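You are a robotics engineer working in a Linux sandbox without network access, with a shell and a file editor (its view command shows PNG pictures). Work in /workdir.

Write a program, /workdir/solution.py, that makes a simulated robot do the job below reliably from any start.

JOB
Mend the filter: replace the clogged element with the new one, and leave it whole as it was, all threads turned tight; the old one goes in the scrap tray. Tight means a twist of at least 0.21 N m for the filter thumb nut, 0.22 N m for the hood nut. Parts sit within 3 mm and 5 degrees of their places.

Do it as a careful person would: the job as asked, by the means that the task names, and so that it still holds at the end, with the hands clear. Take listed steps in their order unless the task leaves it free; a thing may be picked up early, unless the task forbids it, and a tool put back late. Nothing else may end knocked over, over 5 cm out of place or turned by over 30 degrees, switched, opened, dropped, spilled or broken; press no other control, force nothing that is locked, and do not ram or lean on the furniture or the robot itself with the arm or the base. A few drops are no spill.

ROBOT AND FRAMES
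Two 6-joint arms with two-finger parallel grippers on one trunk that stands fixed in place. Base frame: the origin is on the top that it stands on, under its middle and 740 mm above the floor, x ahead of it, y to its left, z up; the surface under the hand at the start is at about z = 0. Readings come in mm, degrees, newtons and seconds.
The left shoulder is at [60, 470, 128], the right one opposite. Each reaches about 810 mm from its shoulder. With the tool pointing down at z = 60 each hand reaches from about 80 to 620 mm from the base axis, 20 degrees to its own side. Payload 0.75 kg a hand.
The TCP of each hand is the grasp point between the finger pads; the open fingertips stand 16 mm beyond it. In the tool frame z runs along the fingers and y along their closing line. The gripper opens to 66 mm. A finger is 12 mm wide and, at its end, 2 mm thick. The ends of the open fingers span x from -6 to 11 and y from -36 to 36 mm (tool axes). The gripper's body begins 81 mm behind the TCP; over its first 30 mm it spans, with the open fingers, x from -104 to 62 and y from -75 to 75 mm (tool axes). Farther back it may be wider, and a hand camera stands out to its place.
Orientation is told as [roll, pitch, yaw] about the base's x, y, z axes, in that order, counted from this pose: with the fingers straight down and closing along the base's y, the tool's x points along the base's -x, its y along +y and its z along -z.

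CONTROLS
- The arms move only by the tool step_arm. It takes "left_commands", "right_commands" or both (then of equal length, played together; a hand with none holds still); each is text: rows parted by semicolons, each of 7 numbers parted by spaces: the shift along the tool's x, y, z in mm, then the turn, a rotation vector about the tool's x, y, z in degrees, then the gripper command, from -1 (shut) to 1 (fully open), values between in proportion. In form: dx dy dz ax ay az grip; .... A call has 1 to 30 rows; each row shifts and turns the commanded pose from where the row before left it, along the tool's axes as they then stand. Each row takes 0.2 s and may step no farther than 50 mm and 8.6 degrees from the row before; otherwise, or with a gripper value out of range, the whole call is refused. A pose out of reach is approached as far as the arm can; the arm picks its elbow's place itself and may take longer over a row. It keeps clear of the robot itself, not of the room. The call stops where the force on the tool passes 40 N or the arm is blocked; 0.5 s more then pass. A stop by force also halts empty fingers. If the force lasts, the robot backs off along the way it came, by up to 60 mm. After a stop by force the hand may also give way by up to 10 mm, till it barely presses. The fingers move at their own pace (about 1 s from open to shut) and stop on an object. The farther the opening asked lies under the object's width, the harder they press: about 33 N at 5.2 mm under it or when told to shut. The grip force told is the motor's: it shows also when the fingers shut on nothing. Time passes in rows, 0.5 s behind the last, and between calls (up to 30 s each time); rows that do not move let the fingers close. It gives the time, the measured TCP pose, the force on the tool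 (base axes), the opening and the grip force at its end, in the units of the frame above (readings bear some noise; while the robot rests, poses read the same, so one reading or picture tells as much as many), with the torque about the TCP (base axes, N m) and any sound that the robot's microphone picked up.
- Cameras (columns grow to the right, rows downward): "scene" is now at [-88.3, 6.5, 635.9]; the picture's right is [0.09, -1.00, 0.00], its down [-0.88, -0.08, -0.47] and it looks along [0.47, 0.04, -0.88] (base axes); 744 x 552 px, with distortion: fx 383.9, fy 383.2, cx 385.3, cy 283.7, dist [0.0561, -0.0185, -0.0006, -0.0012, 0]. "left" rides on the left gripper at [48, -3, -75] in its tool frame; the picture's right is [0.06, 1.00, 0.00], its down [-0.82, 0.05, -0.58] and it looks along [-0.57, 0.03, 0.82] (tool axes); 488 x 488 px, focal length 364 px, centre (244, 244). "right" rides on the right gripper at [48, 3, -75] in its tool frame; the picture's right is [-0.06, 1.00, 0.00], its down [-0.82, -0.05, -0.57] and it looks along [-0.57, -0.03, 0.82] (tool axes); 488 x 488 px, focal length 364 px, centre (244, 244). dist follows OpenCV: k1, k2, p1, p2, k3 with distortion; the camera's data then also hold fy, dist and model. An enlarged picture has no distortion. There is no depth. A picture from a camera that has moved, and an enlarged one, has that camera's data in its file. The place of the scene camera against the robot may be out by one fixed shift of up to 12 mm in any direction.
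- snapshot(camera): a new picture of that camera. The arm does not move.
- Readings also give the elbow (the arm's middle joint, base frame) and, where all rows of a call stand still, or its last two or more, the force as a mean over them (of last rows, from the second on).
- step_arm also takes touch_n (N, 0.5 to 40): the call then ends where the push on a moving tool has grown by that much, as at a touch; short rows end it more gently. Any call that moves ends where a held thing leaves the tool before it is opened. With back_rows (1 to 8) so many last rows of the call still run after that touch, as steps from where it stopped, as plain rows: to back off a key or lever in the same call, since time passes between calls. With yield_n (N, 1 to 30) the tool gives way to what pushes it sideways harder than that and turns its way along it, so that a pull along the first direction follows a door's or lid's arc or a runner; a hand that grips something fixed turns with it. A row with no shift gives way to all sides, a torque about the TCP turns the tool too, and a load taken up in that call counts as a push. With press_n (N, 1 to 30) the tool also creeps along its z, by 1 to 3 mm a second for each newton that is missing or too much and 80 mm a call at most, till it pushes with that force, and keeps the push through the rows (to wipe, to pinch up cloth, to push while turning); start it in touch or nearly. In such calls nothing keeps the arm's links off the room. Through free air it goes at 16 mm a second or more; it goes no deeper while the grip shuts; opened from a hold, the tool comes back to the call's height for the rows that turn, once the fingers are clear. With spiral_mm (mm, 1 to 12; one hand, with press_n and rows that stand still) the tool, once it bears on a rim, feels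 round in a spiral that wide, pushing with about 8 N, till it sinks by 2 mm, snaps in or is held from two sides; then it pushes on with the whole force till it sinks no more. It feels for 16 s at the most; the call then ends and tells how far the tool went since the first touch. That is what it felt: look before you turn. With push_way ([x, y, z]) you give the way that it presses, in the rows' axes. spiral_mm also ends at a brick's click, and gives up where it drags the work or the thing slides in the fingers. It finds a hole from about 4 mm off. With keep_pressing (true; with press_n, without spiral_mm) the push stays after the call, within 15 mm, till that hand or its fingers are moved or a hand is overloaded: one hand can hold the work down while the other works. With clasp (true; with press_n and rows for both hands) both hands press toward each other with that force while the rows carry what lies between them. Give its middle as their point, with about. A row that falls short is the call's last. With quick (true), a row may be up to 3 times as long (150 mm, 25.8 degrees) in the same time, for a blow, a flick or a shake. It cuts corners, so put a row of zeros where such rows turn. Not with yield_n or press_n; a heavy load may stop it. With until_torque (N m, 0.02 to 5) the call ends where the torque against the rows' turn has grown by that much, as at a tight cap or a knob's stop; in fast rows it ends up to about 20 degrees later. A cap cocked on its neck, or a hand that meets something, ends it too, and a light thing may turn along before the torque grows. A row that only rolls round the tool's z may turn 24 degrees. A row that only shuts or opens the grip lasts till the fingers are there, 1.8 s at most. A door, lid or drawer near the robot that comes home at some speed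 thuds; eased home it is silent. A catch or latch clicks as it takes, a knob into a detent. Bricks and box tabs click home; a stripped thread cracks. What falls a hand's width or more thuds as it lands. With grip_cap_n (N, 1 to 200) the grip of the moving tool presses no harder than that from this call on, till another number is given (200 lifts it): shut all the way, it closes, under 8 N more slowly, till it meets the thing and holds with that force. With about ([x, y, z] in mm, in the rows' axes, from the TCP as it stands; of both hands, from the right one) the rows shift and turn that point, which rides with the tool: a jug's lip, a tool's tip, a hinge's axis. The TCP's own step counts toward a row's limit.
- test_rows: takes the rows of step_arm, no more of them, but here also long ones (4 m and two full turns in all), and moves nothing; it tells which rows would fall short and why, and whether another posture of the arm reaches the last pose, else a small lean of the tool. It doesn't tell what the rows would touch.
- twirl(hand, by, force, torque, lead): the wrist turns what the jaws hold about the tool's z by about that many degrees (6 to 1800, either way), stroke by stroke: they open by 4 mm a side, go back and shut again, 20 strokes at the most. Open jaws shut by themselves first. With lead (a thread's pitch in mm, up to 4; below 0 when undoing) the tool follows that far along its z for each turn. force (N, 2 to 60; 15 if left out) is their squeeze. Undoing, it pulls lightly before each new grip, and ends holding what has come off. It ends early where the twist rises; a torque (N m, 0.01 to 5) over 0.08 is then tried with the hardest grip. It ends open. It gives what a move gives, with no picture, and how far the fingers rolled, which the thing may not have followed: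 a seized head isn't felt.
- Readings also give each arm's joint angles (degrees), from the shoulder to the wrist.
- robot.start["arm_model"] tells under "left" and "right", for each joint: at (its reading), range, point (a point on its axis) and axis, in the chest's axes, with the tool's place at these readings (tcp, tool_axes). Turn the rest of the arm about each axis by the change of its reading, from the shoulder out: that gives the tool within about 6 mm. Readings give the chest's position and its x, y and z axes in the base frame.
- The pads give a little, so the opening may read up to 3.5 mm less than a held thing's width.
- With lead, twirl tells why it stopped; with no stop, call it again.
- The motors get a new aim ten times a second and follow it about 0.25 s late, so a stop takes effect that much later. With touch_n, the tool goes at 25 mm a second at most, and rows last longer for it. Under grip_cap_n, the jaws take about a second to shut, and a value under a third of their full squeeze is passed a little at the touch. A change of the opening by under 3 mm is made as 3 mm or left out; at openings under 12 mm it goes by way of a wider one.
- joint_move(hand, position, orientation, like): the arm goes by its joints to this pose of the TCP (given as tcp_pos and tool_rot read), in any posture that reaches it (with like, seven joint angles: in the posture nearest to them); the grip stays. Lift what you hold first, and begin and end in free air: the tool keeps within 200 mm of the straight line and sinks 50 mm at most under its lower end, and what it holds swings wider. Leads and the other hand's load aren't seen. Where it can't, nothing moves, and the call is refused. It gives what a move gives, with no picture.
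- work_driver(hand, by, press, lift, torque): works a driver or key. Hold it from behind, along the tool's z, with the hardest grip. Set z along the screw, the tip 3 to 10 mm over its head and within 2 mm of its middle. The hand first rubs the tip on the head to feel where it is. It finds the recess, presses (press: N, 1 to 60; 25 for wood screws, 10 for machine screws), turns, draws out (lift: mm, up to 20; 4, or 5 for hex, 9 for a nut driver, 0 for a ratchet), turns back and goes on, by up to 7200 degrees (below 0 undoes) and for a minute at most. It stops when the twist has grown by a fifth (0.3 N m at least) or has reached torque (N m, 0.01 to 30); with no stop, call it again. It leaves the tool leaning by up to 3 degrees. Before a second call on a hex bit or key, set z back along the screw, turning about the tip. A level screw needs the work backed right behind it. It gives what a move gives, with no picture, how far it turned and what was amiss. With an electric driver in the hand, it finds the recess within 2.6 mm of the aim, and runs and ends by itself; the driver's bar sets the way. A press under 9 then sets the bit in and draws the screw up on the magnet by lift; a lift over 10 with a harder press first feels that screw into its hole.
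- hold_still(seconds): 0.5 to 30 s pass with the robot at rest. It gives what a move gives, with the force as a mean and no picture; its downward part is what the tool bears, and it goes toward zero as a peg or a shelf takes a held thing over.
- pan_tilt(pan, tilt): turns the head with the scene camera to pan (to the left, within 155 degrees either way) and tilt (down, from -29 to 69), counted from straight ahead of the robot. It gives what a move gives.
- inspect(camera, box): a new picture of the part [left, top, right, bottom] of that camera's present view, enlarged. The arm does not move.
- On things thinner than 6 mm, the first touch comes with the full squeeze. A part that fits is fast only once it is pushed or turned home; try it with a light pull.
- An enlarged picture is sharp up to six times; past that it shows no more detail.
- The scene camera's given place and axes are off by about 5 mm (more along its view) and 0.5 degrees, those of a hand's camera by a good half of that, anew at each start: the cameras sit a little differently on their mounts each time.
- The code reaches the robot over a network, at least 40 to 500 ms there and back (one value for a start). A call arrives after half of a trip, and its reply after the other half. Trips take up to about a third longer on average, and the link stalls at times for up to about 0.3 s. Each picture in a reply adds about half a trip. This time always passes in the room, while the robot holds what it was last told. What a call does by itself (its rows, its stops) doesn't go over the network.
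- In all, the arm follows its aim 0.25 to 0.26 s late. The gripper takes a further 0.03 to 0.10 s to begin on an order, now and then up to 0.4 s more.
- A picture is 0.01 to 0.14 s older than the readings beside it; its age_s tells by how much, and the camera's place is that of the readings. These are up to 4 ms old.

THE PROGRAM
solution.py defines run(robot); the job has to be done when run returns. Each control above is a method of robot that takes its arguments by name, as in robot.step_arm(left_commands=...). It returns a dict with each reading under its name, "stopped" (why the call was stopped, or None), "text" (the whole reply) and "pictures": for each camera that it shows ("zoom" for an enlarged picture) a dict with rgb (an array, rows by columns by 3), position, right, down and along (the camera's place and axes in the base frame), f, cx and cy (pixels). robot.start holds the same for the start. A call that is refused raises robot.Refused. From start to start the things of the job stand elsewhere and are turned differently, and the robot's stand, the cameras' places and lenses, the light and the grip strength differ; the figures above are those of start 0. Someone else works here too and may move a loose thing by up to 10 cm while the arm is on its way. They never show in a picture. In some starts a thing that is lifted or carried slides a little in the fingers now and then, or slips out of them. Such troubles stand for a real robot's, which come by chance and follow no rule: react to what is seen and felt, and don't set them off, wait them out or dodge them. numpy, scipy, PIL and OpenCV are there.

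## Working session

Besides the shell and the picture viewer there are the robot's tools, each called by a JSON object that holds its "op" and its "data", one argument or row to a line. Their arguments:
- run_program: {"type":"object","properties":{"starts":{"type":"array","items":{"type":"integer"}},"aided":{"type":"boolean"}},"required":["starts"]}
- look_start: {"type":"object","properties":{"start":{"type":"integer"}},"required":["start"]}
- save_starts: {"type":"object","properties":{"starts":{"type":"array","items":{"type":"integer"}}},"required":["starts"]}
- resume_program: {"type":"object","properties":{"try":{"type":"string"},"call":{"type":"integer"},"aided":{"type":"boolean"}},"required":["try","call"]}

Start 0 reads:
clock: 0.0
left_tcp_pos: [276.3, 89.9, 319.9]
left_tool_rot: [0.6, 0.4, 0.0]
left_ft_force: [-0.1, -0.6, -0.1]
left_wrist_torque: [0.01, 0.02, -0.04]
left_gripper_width: 66.0
left_gripper_force: 0.1
left_joint angles: [60.4, 23.6, 0.0, 38.6, 0.1, 118.6, 60.3]
left_elbow: [146.1, 317.9, 379.0]
right_tcp_pos: [272.5, -101.2, 320.6]
right_tool_rot: [-0.5, 0.2, 0.1]
right_ft_force: [0.3, -0.7, 0.0]
right_wrist_torque: [0.02, 0.03, -0.01]
right_gripper_width: 66.0
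right_gripper_force: 0.2
right_joint angles: [60.1, 19.7, 0.0, 44.6, 0.0, 116.3, 59.9]
right_elbow: [138.0, -334.0, 389.9]
chest position: [-0.0, -0.0, 128.0]
chest axes: [[1.0, 0.0, 0.0], [0.0, 1.0, 0.0], [0.0, 0.0, 1.0]]
head pan, tilt: [5.2, 61.7]
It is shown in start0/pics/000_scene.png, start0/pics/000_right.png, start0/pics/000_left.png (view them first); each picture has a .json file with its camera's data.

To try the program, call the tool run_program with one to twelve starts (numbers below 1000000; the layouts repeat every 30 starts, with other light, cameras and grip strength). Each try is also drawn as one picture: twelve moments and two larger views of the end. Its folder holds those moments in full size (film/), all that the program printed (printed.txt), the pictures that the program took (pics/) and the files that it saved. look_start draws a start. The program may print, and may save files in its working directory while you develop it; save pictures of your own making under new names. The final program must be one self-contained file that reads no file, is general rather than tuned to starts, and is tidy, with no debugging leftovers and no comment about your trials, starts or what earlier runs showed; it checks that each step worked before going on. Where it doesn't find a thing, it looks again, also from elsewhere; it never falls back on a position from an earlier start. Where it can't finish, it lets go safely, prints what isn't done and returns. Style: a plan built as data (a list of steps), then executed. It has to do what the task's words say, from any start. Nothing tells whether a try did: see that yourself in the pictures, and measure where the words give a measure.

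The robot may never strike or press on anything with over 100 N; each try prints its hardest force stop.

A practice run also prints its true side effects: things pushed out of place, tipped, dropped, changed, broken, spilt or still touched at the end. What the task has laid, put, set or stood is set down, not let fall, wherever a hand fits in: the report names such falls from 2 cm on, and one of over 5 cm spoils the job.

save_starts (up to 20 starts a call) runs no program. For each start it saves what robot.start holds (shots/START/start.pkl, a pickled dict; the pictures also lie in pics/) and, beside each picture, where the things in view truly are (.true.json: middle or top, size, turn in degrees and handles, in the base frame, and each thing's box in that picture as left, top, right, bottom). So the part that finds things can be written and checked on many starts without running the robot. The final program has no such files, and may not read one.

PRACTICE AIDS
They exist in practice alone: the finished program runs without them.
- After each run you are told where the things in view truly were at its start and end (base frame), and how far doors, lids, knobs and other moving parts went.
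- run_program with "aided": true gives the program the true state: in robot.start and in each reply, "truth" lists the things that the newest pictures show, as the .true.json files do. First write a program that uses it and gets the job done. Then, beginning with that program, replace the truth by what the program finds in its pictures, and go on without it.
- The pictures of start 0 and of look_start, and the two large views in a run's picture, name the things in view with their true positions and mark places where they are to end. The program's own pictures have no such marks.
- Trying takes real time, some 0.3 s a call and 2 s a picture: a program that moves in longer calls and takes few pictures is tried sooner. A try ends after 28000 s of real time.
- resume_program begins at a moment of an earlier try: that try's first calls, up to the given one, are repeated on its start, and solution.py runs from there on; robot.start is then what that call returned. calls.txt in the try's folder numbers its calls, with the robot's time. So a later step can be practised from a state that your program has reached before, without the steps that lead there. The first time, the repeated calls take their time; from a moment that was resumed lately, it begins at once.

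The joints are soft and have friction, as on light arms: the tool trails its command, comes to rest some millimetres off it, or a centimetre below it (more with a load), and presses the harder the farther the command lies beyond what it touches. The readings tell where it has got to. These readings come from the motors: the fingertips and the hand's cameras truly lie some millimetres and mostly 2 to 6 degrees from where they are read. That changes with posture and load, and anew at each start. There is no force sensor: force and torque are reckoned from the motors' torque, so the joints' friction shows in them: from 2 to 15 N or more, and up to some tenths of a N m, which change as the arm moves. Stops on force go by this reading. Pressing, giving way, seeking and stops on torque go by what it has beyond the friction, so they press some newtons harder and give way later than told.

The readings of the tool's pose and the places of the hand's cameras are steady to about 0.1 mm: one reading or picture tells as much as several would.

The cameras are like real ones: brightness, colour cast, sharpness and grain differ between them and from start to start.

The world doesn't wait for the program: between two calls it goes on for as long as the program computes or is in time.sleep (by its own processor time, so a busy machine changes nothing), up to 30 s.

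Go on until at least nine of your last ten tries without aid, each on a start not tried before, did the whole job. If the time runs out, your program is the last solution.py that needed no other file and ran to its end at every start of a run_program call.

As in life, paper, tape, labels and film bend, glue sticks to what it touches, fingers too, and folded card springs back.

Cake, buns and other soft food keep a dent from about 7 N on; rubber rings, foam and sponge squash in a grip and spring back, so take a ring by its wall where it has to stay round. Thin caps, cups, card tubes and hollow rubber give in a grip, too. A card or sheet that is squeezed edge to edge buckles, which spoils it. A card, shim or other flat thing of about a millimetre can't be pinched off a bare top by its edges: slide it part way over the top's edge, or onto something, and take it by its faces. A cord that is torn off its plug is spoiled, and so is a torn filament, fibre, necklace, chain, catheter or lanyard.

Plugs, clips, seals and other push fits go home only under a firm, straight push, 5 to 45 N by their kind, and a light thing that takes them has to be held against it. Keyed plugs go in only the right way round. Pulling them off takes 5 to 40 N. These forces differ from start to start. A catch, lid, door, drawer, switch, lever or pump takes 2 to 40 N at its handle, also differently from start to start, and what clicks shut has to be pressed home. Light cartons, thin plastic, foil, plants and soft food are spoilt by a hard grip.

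```bash
cd /workdir; ls -laR . | head -60; cat start0/pics/*.json; nproc; free -g
```

```text
.:
total 16
drwxr-xr-x  4 agent agent 4096 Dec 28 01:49 .
drwxr-xr-x 22 root  root  4096 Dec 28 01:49 ..
drwxr-xr-x  2 agent agent 4096 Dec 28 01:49 pics
drwxr-xr-x  3 agent agent 4096 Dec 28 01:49 start0

./pics:
total 8
drwxr-xr-x 2 agent agent 4096 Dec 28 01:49 .
drwxr-xr-x 4 agent agent 4096 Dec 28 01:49 ..

./start0:
total 12
drwxr-xr-x 3 agent agent 4096 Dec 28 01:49 .
drwxr-xr-x 4 agent agent 4096 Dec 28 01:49 ..
drwxr-xr-x 2 agent agent 4096 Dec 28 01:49 pics

./start0/pics:
total 1164
drwxr-xr-x 2 agent agent   4096 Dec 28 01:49 .
drwxr-xr-x 3 agent agent   4096 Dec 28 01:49 ..
-rw-r--r-- 1 agent agent    194 Jan  1  1970 000_left.json
-rw-r--r-- 1 agent agent 311831 Jan  1  1970 000_left.png
-rw-r--r-- 1 agent agent    196 Jan  1  1970 000_right.json
-rw-r--r-- 1 agent agent 324786 Jan  1  1970 000_right.png
-rw-r--r-- 1 agent agent    273 Jan  1  1970 000_scene.json
-rw-r--r-- 1 agent agent 524734 Jan  1  1970 000_scene.png
{"position": [228.9, 87.9, 395.3], "right": [-0.0591, 0.9982, 0.0099], "down": [0.8203, 0.0429, 0.5704], "along": [0.5689, 0.0417, -0.8213], "f": 363.5, "cx": 244.0, "cy": 244.0, "age_s": 0.093}{"position": [225.4, -98.4, 396.4], "right": [0.0577, 0.9983, -0.0103], "down": [0.8189, -0.0415, 0.5725], "along": [0.571, -0.0415, -0.8199], "f": 363.5, "cx": 244.0, "cy": 244.0, "age_s": 0.095}{"position": [-88.3, 6.5, 635.9], "right": [0.0914, -0.9958, 0.0], "down": [-0.8767, -0.0805, -0.4742], "along": [0.4722, 0.0434, -0.8804], "f": 383.9, "cx": 385.3, "cy": 283.7, "fy": 383.2, "dist": [0.0561, -0.0185, -0.0006, -0.0012, 0], "model": "radial", "age_s": 0.085}2
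               total        used        free      shared  buff/cache   available
Mem:               3           0           3           0           0           3
Swap:              0           0           0
```

View /workdir/start0/pics/000_scene.png

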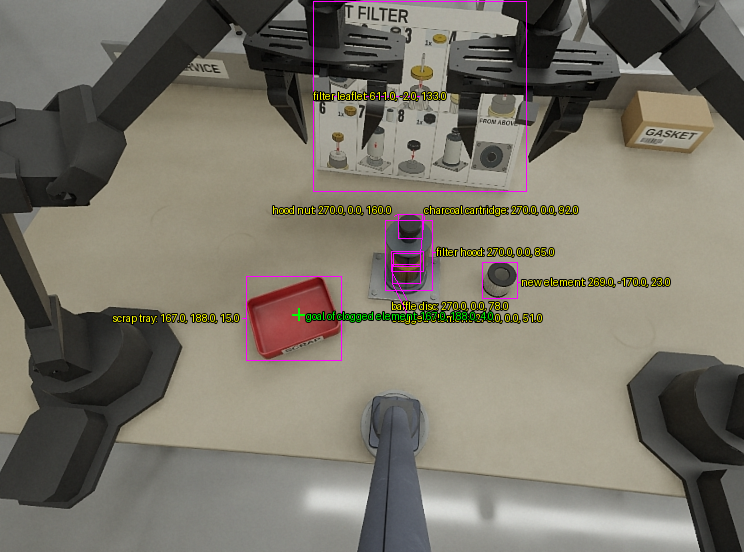

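View /workdir/start0/pics/000_right.png

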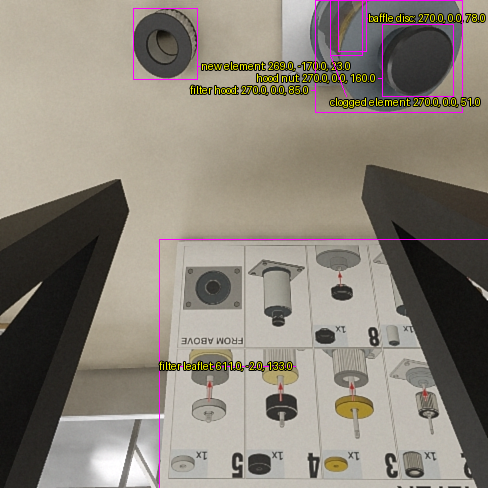

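View /workdir/start0/pics/000_left.png

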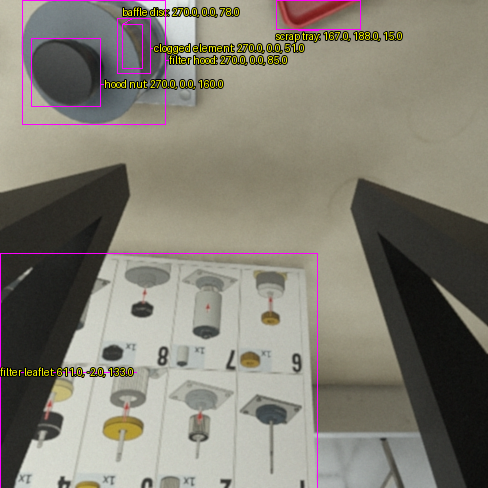

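{"op": "save_starts", "data": {
  "starts": [0,1,2,3,4,5,6,7,8,9,10,11,12,13,14,15,16,17,18,19]
}}

```text
shots/0: start.pkl, pics/000_scene.true.json, pics/000_right.true.json, pics/000_left.true.json
shots/1: start.pkl, pics/000_scene.true.json, pics/000_right.true.json, pics/000_left.true.json
shots/2: start.pkl, pics/000_scene.true.json, pics/000_right.true.json, pics/000_left.true.json
shots/3: start.pkl, pics/000_scene.true.json, pics/000_right.true.json, pics/000_left.true.json
shots/4: start.pkl, pics/000_scene.true.json, pics/000_right.true.json, pics/000_left.true.json
shots/5: start.pkl, pics/000_scene.true.json, pics/000_right.true.json, pics/000_left.true.json
shots/6: start.pkl, pics/000_scene.true.json, pics/000_right.true.json, pics/000_left.true.json
shots/7: start.pkl, pics/000_scene.true.json, pics/000_right.true.json, pics/000_left.true.json
shots/8: start.pkl, pics/000_scene.true.json, pics/000_right.true.json, pics/000_left.true.json
shots/9: start.pkl, pics/000_scene.true.json, pics/000_right.true.json, pics/000_left.true.json
shots/10: start.pkl, pics/000_scene.true.json, pics/000_right.true.json, pics/000_left.true.json
shots/11: start.pkl, pics/000_scene.true.json, pics/000_right.true.json, pics/000_left.true.json
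shots/12: start.pkl, pics/000_scene.true.json, pics/000_right.true.json, pics/000_left.true.json
shots/13: start.pkl, pics/000_scene.true.json, pics/000_right.true.json, pics/000_left.true.json
shots/14: start.pkl, pics/000_scene.true.json, pics/000_right.true.json, pics/000_left.true.json
shots/15: start.pkl, pics/000_scene.true.json, pics/000_right.true.json, pics/000_left.true.json
shots/16: start.pkl, pics/000_scene.true.json, pics/000_right.true.json, pics/000_left.true.json
shots/17: start.pkl, pics/000_scene.true.json, pics/000_right.true.json, pics/000_left.true.json
shots/18: start.pkl, pics/000_scene.true.json, pics/000_right.true.json, pics/000_left.true.json
shots/19: start.pkl, pics/000_scene.true.json, pics/000_right.true.json, pics/000_left.true.json
```

{"op": "look_start", "data": {
  "start": 1
}}

```text
clock: 0.0
left_tcp_pos: [300.7, 470.4, 325.8]
left_tool_rot: [0.1, 0.5, -0.2]
left_ft_force: [0.0, -1.2, 0.3]
left_wrist_torque: [0.01, 0.04, 0.0]
left_gripper_width: 66.1
left_gripper_force: 0.1
left_joint angles: [0.0, -19.2, 0.0, 90.8, -0.1, 108.9, -0.3]
left_elbow: [18.0, 470.1, 431.1]
right_tcp_pos: [362.8, -407.9, 321.4]
right_tool_rot: [-0.2, 0.5, 0.0]
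right_ft_force: [-0.9, 0.5, 0.1]
right_wrist_torque: [-0.01, -0.04, -0.01]
right_gripper_width: 66.1
right_gripper_force: 0.1
right_joint angles: [11.7, -6.6, 0.0, 79.5, 0.0, 107.7, 11.6]
right_elbow: [83.9, -465.1, 433.1]
chest position: [0.2, 0.1, 128.1]
chest axes: [[1.0, -0.0002, 0.0], [0.0002, 1.0, 0.0], [0.0, 0.0, 1.0]]
head pan, tilt: [-19.1, 68.7]
pictures: runs/002_start1/pics/000_scene.png, runs/002_start1/pics/000_right.png, runs/002_start1/pics/000_left.png
```

{"op": "save_starts", "data": {
  "starts": [20,21,22,23,24,25,26,27,28,29,30,31,32,33,34,35,36,37,38,39]
}}

```text
shots/20: start.pkl, pics/000_scene.true.json, pics/000_right.true.json, pics/000_left.true.json
shots/21: start.pkl, pics/000_scene.true.json, pics/000_right.true.json, pics/000_left.true.json
shots/22: start.pkl, pics/000_scene.true.json, pics/000_right.true.json, pics/000_left.true.json
shots/23: start.pkl, pics/000_scene.true.json, pics/000_right.true.json, pics/000_left.true.json
shots/24: start.pkl, pics/000_scene.true.json, pics/000_right.true.json, pics/000_left.true.json
shots/25: start.pkl, pics/000_scene.true.json, pics/000_right.true.json, pics/000_left.true.json
shots/26: start.pkl, pics/000_scene.true.json, pics/000_right.true.json, pics/000_left.true.json
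shots/27: start.pkl, pics/000_scene.true.json, pics/000_right.true.json, pics/000_left.true.json
shots/28: start.pkl, pics/000_scene.true.json, pics/000_right.true.json, pics/000_left.true.json
shots/29: start.pkl, pics/000_scene.true.json, pics/000_right.true.json, pics/000_left.true.json
shots/30: start.pkl, pics/000_scene.true.json, pics/000_right.true.json, pics/000_left.true.json
shots/31: start.pkl, pics/000_scene.true.json, pics/000_right.true.json, pics/000_left.true.json
shots/32: start.pkl, pics/000_scene.true.json, pics/000_right.true.json, pics/000_left.true.json
shots/33: start.pkl, pics/000_scene.true.json, pics/000_right.true.json, pics/000_left.true.json
shots/34: start.pkl, pics/000_scene.true.json, pics/000_right.true.json, pics/000_left.true.json
shots/35: start.pkl, pics/000_scene.true.json, pics/000_right.true.json, pics/000_left.true.json
shots/36: start.pkl, pics/000_scene.true.json, pics/000_right.true.json, pics/000_left.true.json
shots/37: start.pkl, pics/000_scene.true.json, pics/000_right.true.json, pics/000_left.true.json
shots/38: start.pkl, pics/000_scene.true.json, pics/000_right.true.json, pics/000_left.true.json
shots/39: start.pkl, pics/000_scene.true.json, pics/000_right.true.json, pics/000_left.true.json
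```

```bash
cd /workdir; cat shots/0/pics/000_scene.true.json; echo; python3 -c "
import pickle
s=pickle.load(open('shots/0/start.pkl','rb'))
import numpy as np
def show(d,ind=0):
    for k,v in d.items():
        if isinstance(v,dict):
            print(' '*ind+k+':'); show(v,ind+2)
        elif isinstance(v,np.ndarray): print(' '*ind+k,v.shape if v.size>10 else v)
        else: print(' '*ind+k,repr(v))
show(s)
"; python3 -V; pip list 2>/dev/null
```

```text
{"time_s": 0.0, "things": [{"name": "new element", "centre": [269.0, -170.0, 23.0], "size": [50.0, 50.0, 45.0], "yaw": -55.0, "tilt": 0, "foot_top_z": [0.0, 45.0], "box": [482, 262, 517, 298]}, {"name": "baffle disc", "centre": [270.0, 0.0, 78.0], "size": [54.0, 54.0, 9.0], "yaw": -90.0, "tilt": 0, "foot_top_z": [73.0, 82.0], "box": [391, 251, 423, 271]}, {"name": "charcoal cartridge", "centre": [270.0, 0.0, 92.0], "size": [46.0, 46.0, 20.0], "yaw": -90.0, "tilt": 0, "foot_top_z": [82.0, 102.0], "box": [393, 253, 420, 266]}, {"name": "filter hood", "centre": [270.0, 0.0, 85.0], "size": [75.0, 75.0, 130.0], "yaw": -90.0, "tilt": 0, "foot_top_z": [20.0, 150.0], "box": [385, 220, 432, 290]}, {"name": "hood nut", "centre": [270.0, 0.0, 160.0], "size": [36.0, 36.0, 20.0], "yaw": -90.0, "tilt": 0, "foot_top_z": [150.0, 170.0], "box": [398, 214, 422, 238]}, {"name": "clogged element", "centre": [270.0, 0.0, 51.0], "size": [50.0, 50.0, 45.0], "yaw": -90.0, "tilt": 0, "foot_top_z": [28.0, 73.0], "box": [392, 264, 420, 283]}, {"name": "scrap tray", "top": [167.0, 188.0, 4.0], "size": [134.0, 104.0], "yaw": -63.0}, {"name": "scrap tray", "centre": [167.0, 188.0, 15.0], "size": [140.0, 110.0, 30.0], "yaw": -63.0, "tilt": 0, "foot_top_z": [0.0, 30.0], "box": [246, 276, 341, 360]}, {"name": "filter leaflet", "centre": [611.0, -2.0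, 133.0], "size": [420.0, 193.0, 265.0], "yaw": -93.0, "tilt": 0, "foot_top_z": [0.0, 265.0], "box": [313, 1, 526, 191]}]}
stopped None
text 'clock: 0.0\nleft_tcp_pos: [276.3, 89.9, 319.9]\nleft_tool_rot: [0.6, 0.4, 0.0]\nleft_ft_force: [-0.1, -0.6, -0.1]\nleft_wrist_torque: [0.01, 0.02, -0.04]\nleft_gripper_width: 66.0\nleft_gripper_force: 0.1\nleft_joint angles: [60.4, 23.6, 0.0, 38.6, 0.1, 118.6, 60.3]\nleft_elbow: [146.1, 317.9, 379.0]\nright_tcp_pos: [272.5, -101.2, 320.6]\nright_tool_rot: [-0.5, 0.2, 0.1]\nright_ft_force: [0.3, -0.7, 0.0]\nright_wrist_torque: [0.02, 0.03, -0.01]\nright_gripper_width: 66.0\nright_gripper_force: 0.2\nright_joint angles: [60.1, 19.7, 0.0, 44.6, 0.0, 116.3, 59.9]\nright_elbow: [138.0, -334.0, 389.9]\nchest position: [-0.0, -0.0, 128.0]\nchest axes: [[1.0, 0.0, 0.0], [0.0, 1.0, 0.0], [0.0, 0.0, 1.0]]\nhead pan, tilt: [5.2, 61.7]'
clock 0.0
left_tcp_pos [276.3, 89.9, 319.9]
left_tool_rot [0.6, 0.4, 0.0]
left_ft_force [-0.1, -0.6, -0.1]
left_wrist_torque [0.01, 0.02, -0.04]
left_gripper_width 66.0
left_gripper_force 0.1
left_joint angles [60.4, 23.6, 0.0, 38.6, 0.1, 118.6, 60.3]
left_elbow [146.1, 317.9, 379.0]
right_tcp_pos [272.5, -101.2, 320.6]
right_tool_rot [-0.5, 0.2, 0.1]
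right_ft_force [0.3, -0.7, 0.0]
right_wrist_torque [0.02, 0.03, -0.01]
right_gripper_width 66.0
right_gripper_force 0.2
right_joint angles [60.1, 19.7, 0.0, 44.6, 0.0, 116.3, 59.9]
right_elbow [138.0, -334.0, 389.9]
chest position [-0.0, -0.0, 128.0]
chest axes [[1.0, 0.0, 0.0], [0.0, 1.0, 0.0], [0.0, 0.0, 1.0]]
head pan, tilt [5.2, 61.7]
pictures:
  scene:
    position [-88.3   6.5 635.9]
    right [ 0.0914 -0.9958  0.    ]
    down [-0.8767 -0.0805 -0.4742]
    along [ 0.4722  0.0434 -0.8804]
    f 383.9
    cx 385.3
    cy 283.7
    fy 383.2
    dist [ 0.0561 -0.0185 -0.0006 -0.0012  0.    ]
    model 'radial'
    age_s 0.085
    rgb (552, 744, 3)
  right:
    position [225.4 -98.4 396.4]
    right [ 0.0577  0.9983 -0.0103]
    down [ 0.8189 -0.0415  0.5725]
    along [ 0.571  -0.0415 -0.8199]
    f 363.5
    cx 244.0
    cy 244.0
    age_s 0.095
    rgb (488, 488, 3)
  left:
    position [228.9  87.9 395.3]
    right [-0.0591  0.9982  0.0099]
    down [0.8203 0.0429 0.5704]
    along [ 0.5689  0.0417 -0.8213]
    f 363.5
    cx 244.0
    cy 244.0
    age_s 0.093
    rgb (488, 488, 3)
arm_model:
  left:
    at [60.36, 23.55, 0.01, 38.55, 0.08, 118.64, 60.3]
    range [[-175.0, 175.0], [-104.0, 70.0], [0.0, 0.0], [2.0, 178.0], [-175.0, 175.0], [-105.0, 126.0], [-175.0, 175.0]]
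    point [[60.0, 470.0, -48.0], [60.0, 470.0, 0.0], [60.0, 470.0, 0.0], [146.3, 318.4, 251.2], [233.7, 164.7, 344.8], [277.4, 87.9, 391.6], [276.6, 89.0, 286.9]]
    axis [[0.0, 0.0, -1.0], [0.8692, 0.4945, 0.0], [0.0, 0.0, 0.0], [0.8692, 0.4945, 0.0], [-0.4371, 0.7682, -0.4678], [0.8695, 0.494, -0.0012], [0.0075, -0.0107, 0.9999]]
    slides [False, False, False, False, False, False, False]
    tcp [276.0, 90.0, 191.9]
    tool_axes [[-1.0, 0.0009, 0.0067], [0.0009, 0.9999, 0.0107], [-0.0067, 0.0107, -0.9999]]
  right:
    at [60.08, 19.73, 0.0, 44.6, -0.01, 116.27, 59.92]
    range [[-175.0, 175.0], [-104.0, 70.0], [0.0, 0.0], [2.0, 178.0], [-175.0, 175.0], [-105.0, 126.0], [-175.0, 175.0]]
    point [[60.0, -470.0, -48.0], [60.0, -470.0, 0.0], [60.0, -470.0, 0.0], [138.5, -333.6, 262.3], [228.4, -177.4, 348.9], [273.3, -99.2, 392.3], [272.8, -100.2, 287.5]]
    axis [[0.0, 0.0, 1.0], [-0.8668, 0.4987, 0.0], [0.0, 0.0, 0.0], [-0.8668, 0.4987, 0.0], [0.4495, 0.7812, 0.4332], [-0.8667, 0.4988, -0.0002], [-0.0051, -0.0092, -0.9999]]
    slides [False, False, False, False, False, False, False]
    tcp [272.4, -101.1, 192.5]
    tool_axes [[-1.0, -0.0021, 0.0043], [-0.0021, 1.0, -0.0092], [-0.0043, -0.0092, -0.9999]]
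Python 3.13.15
```

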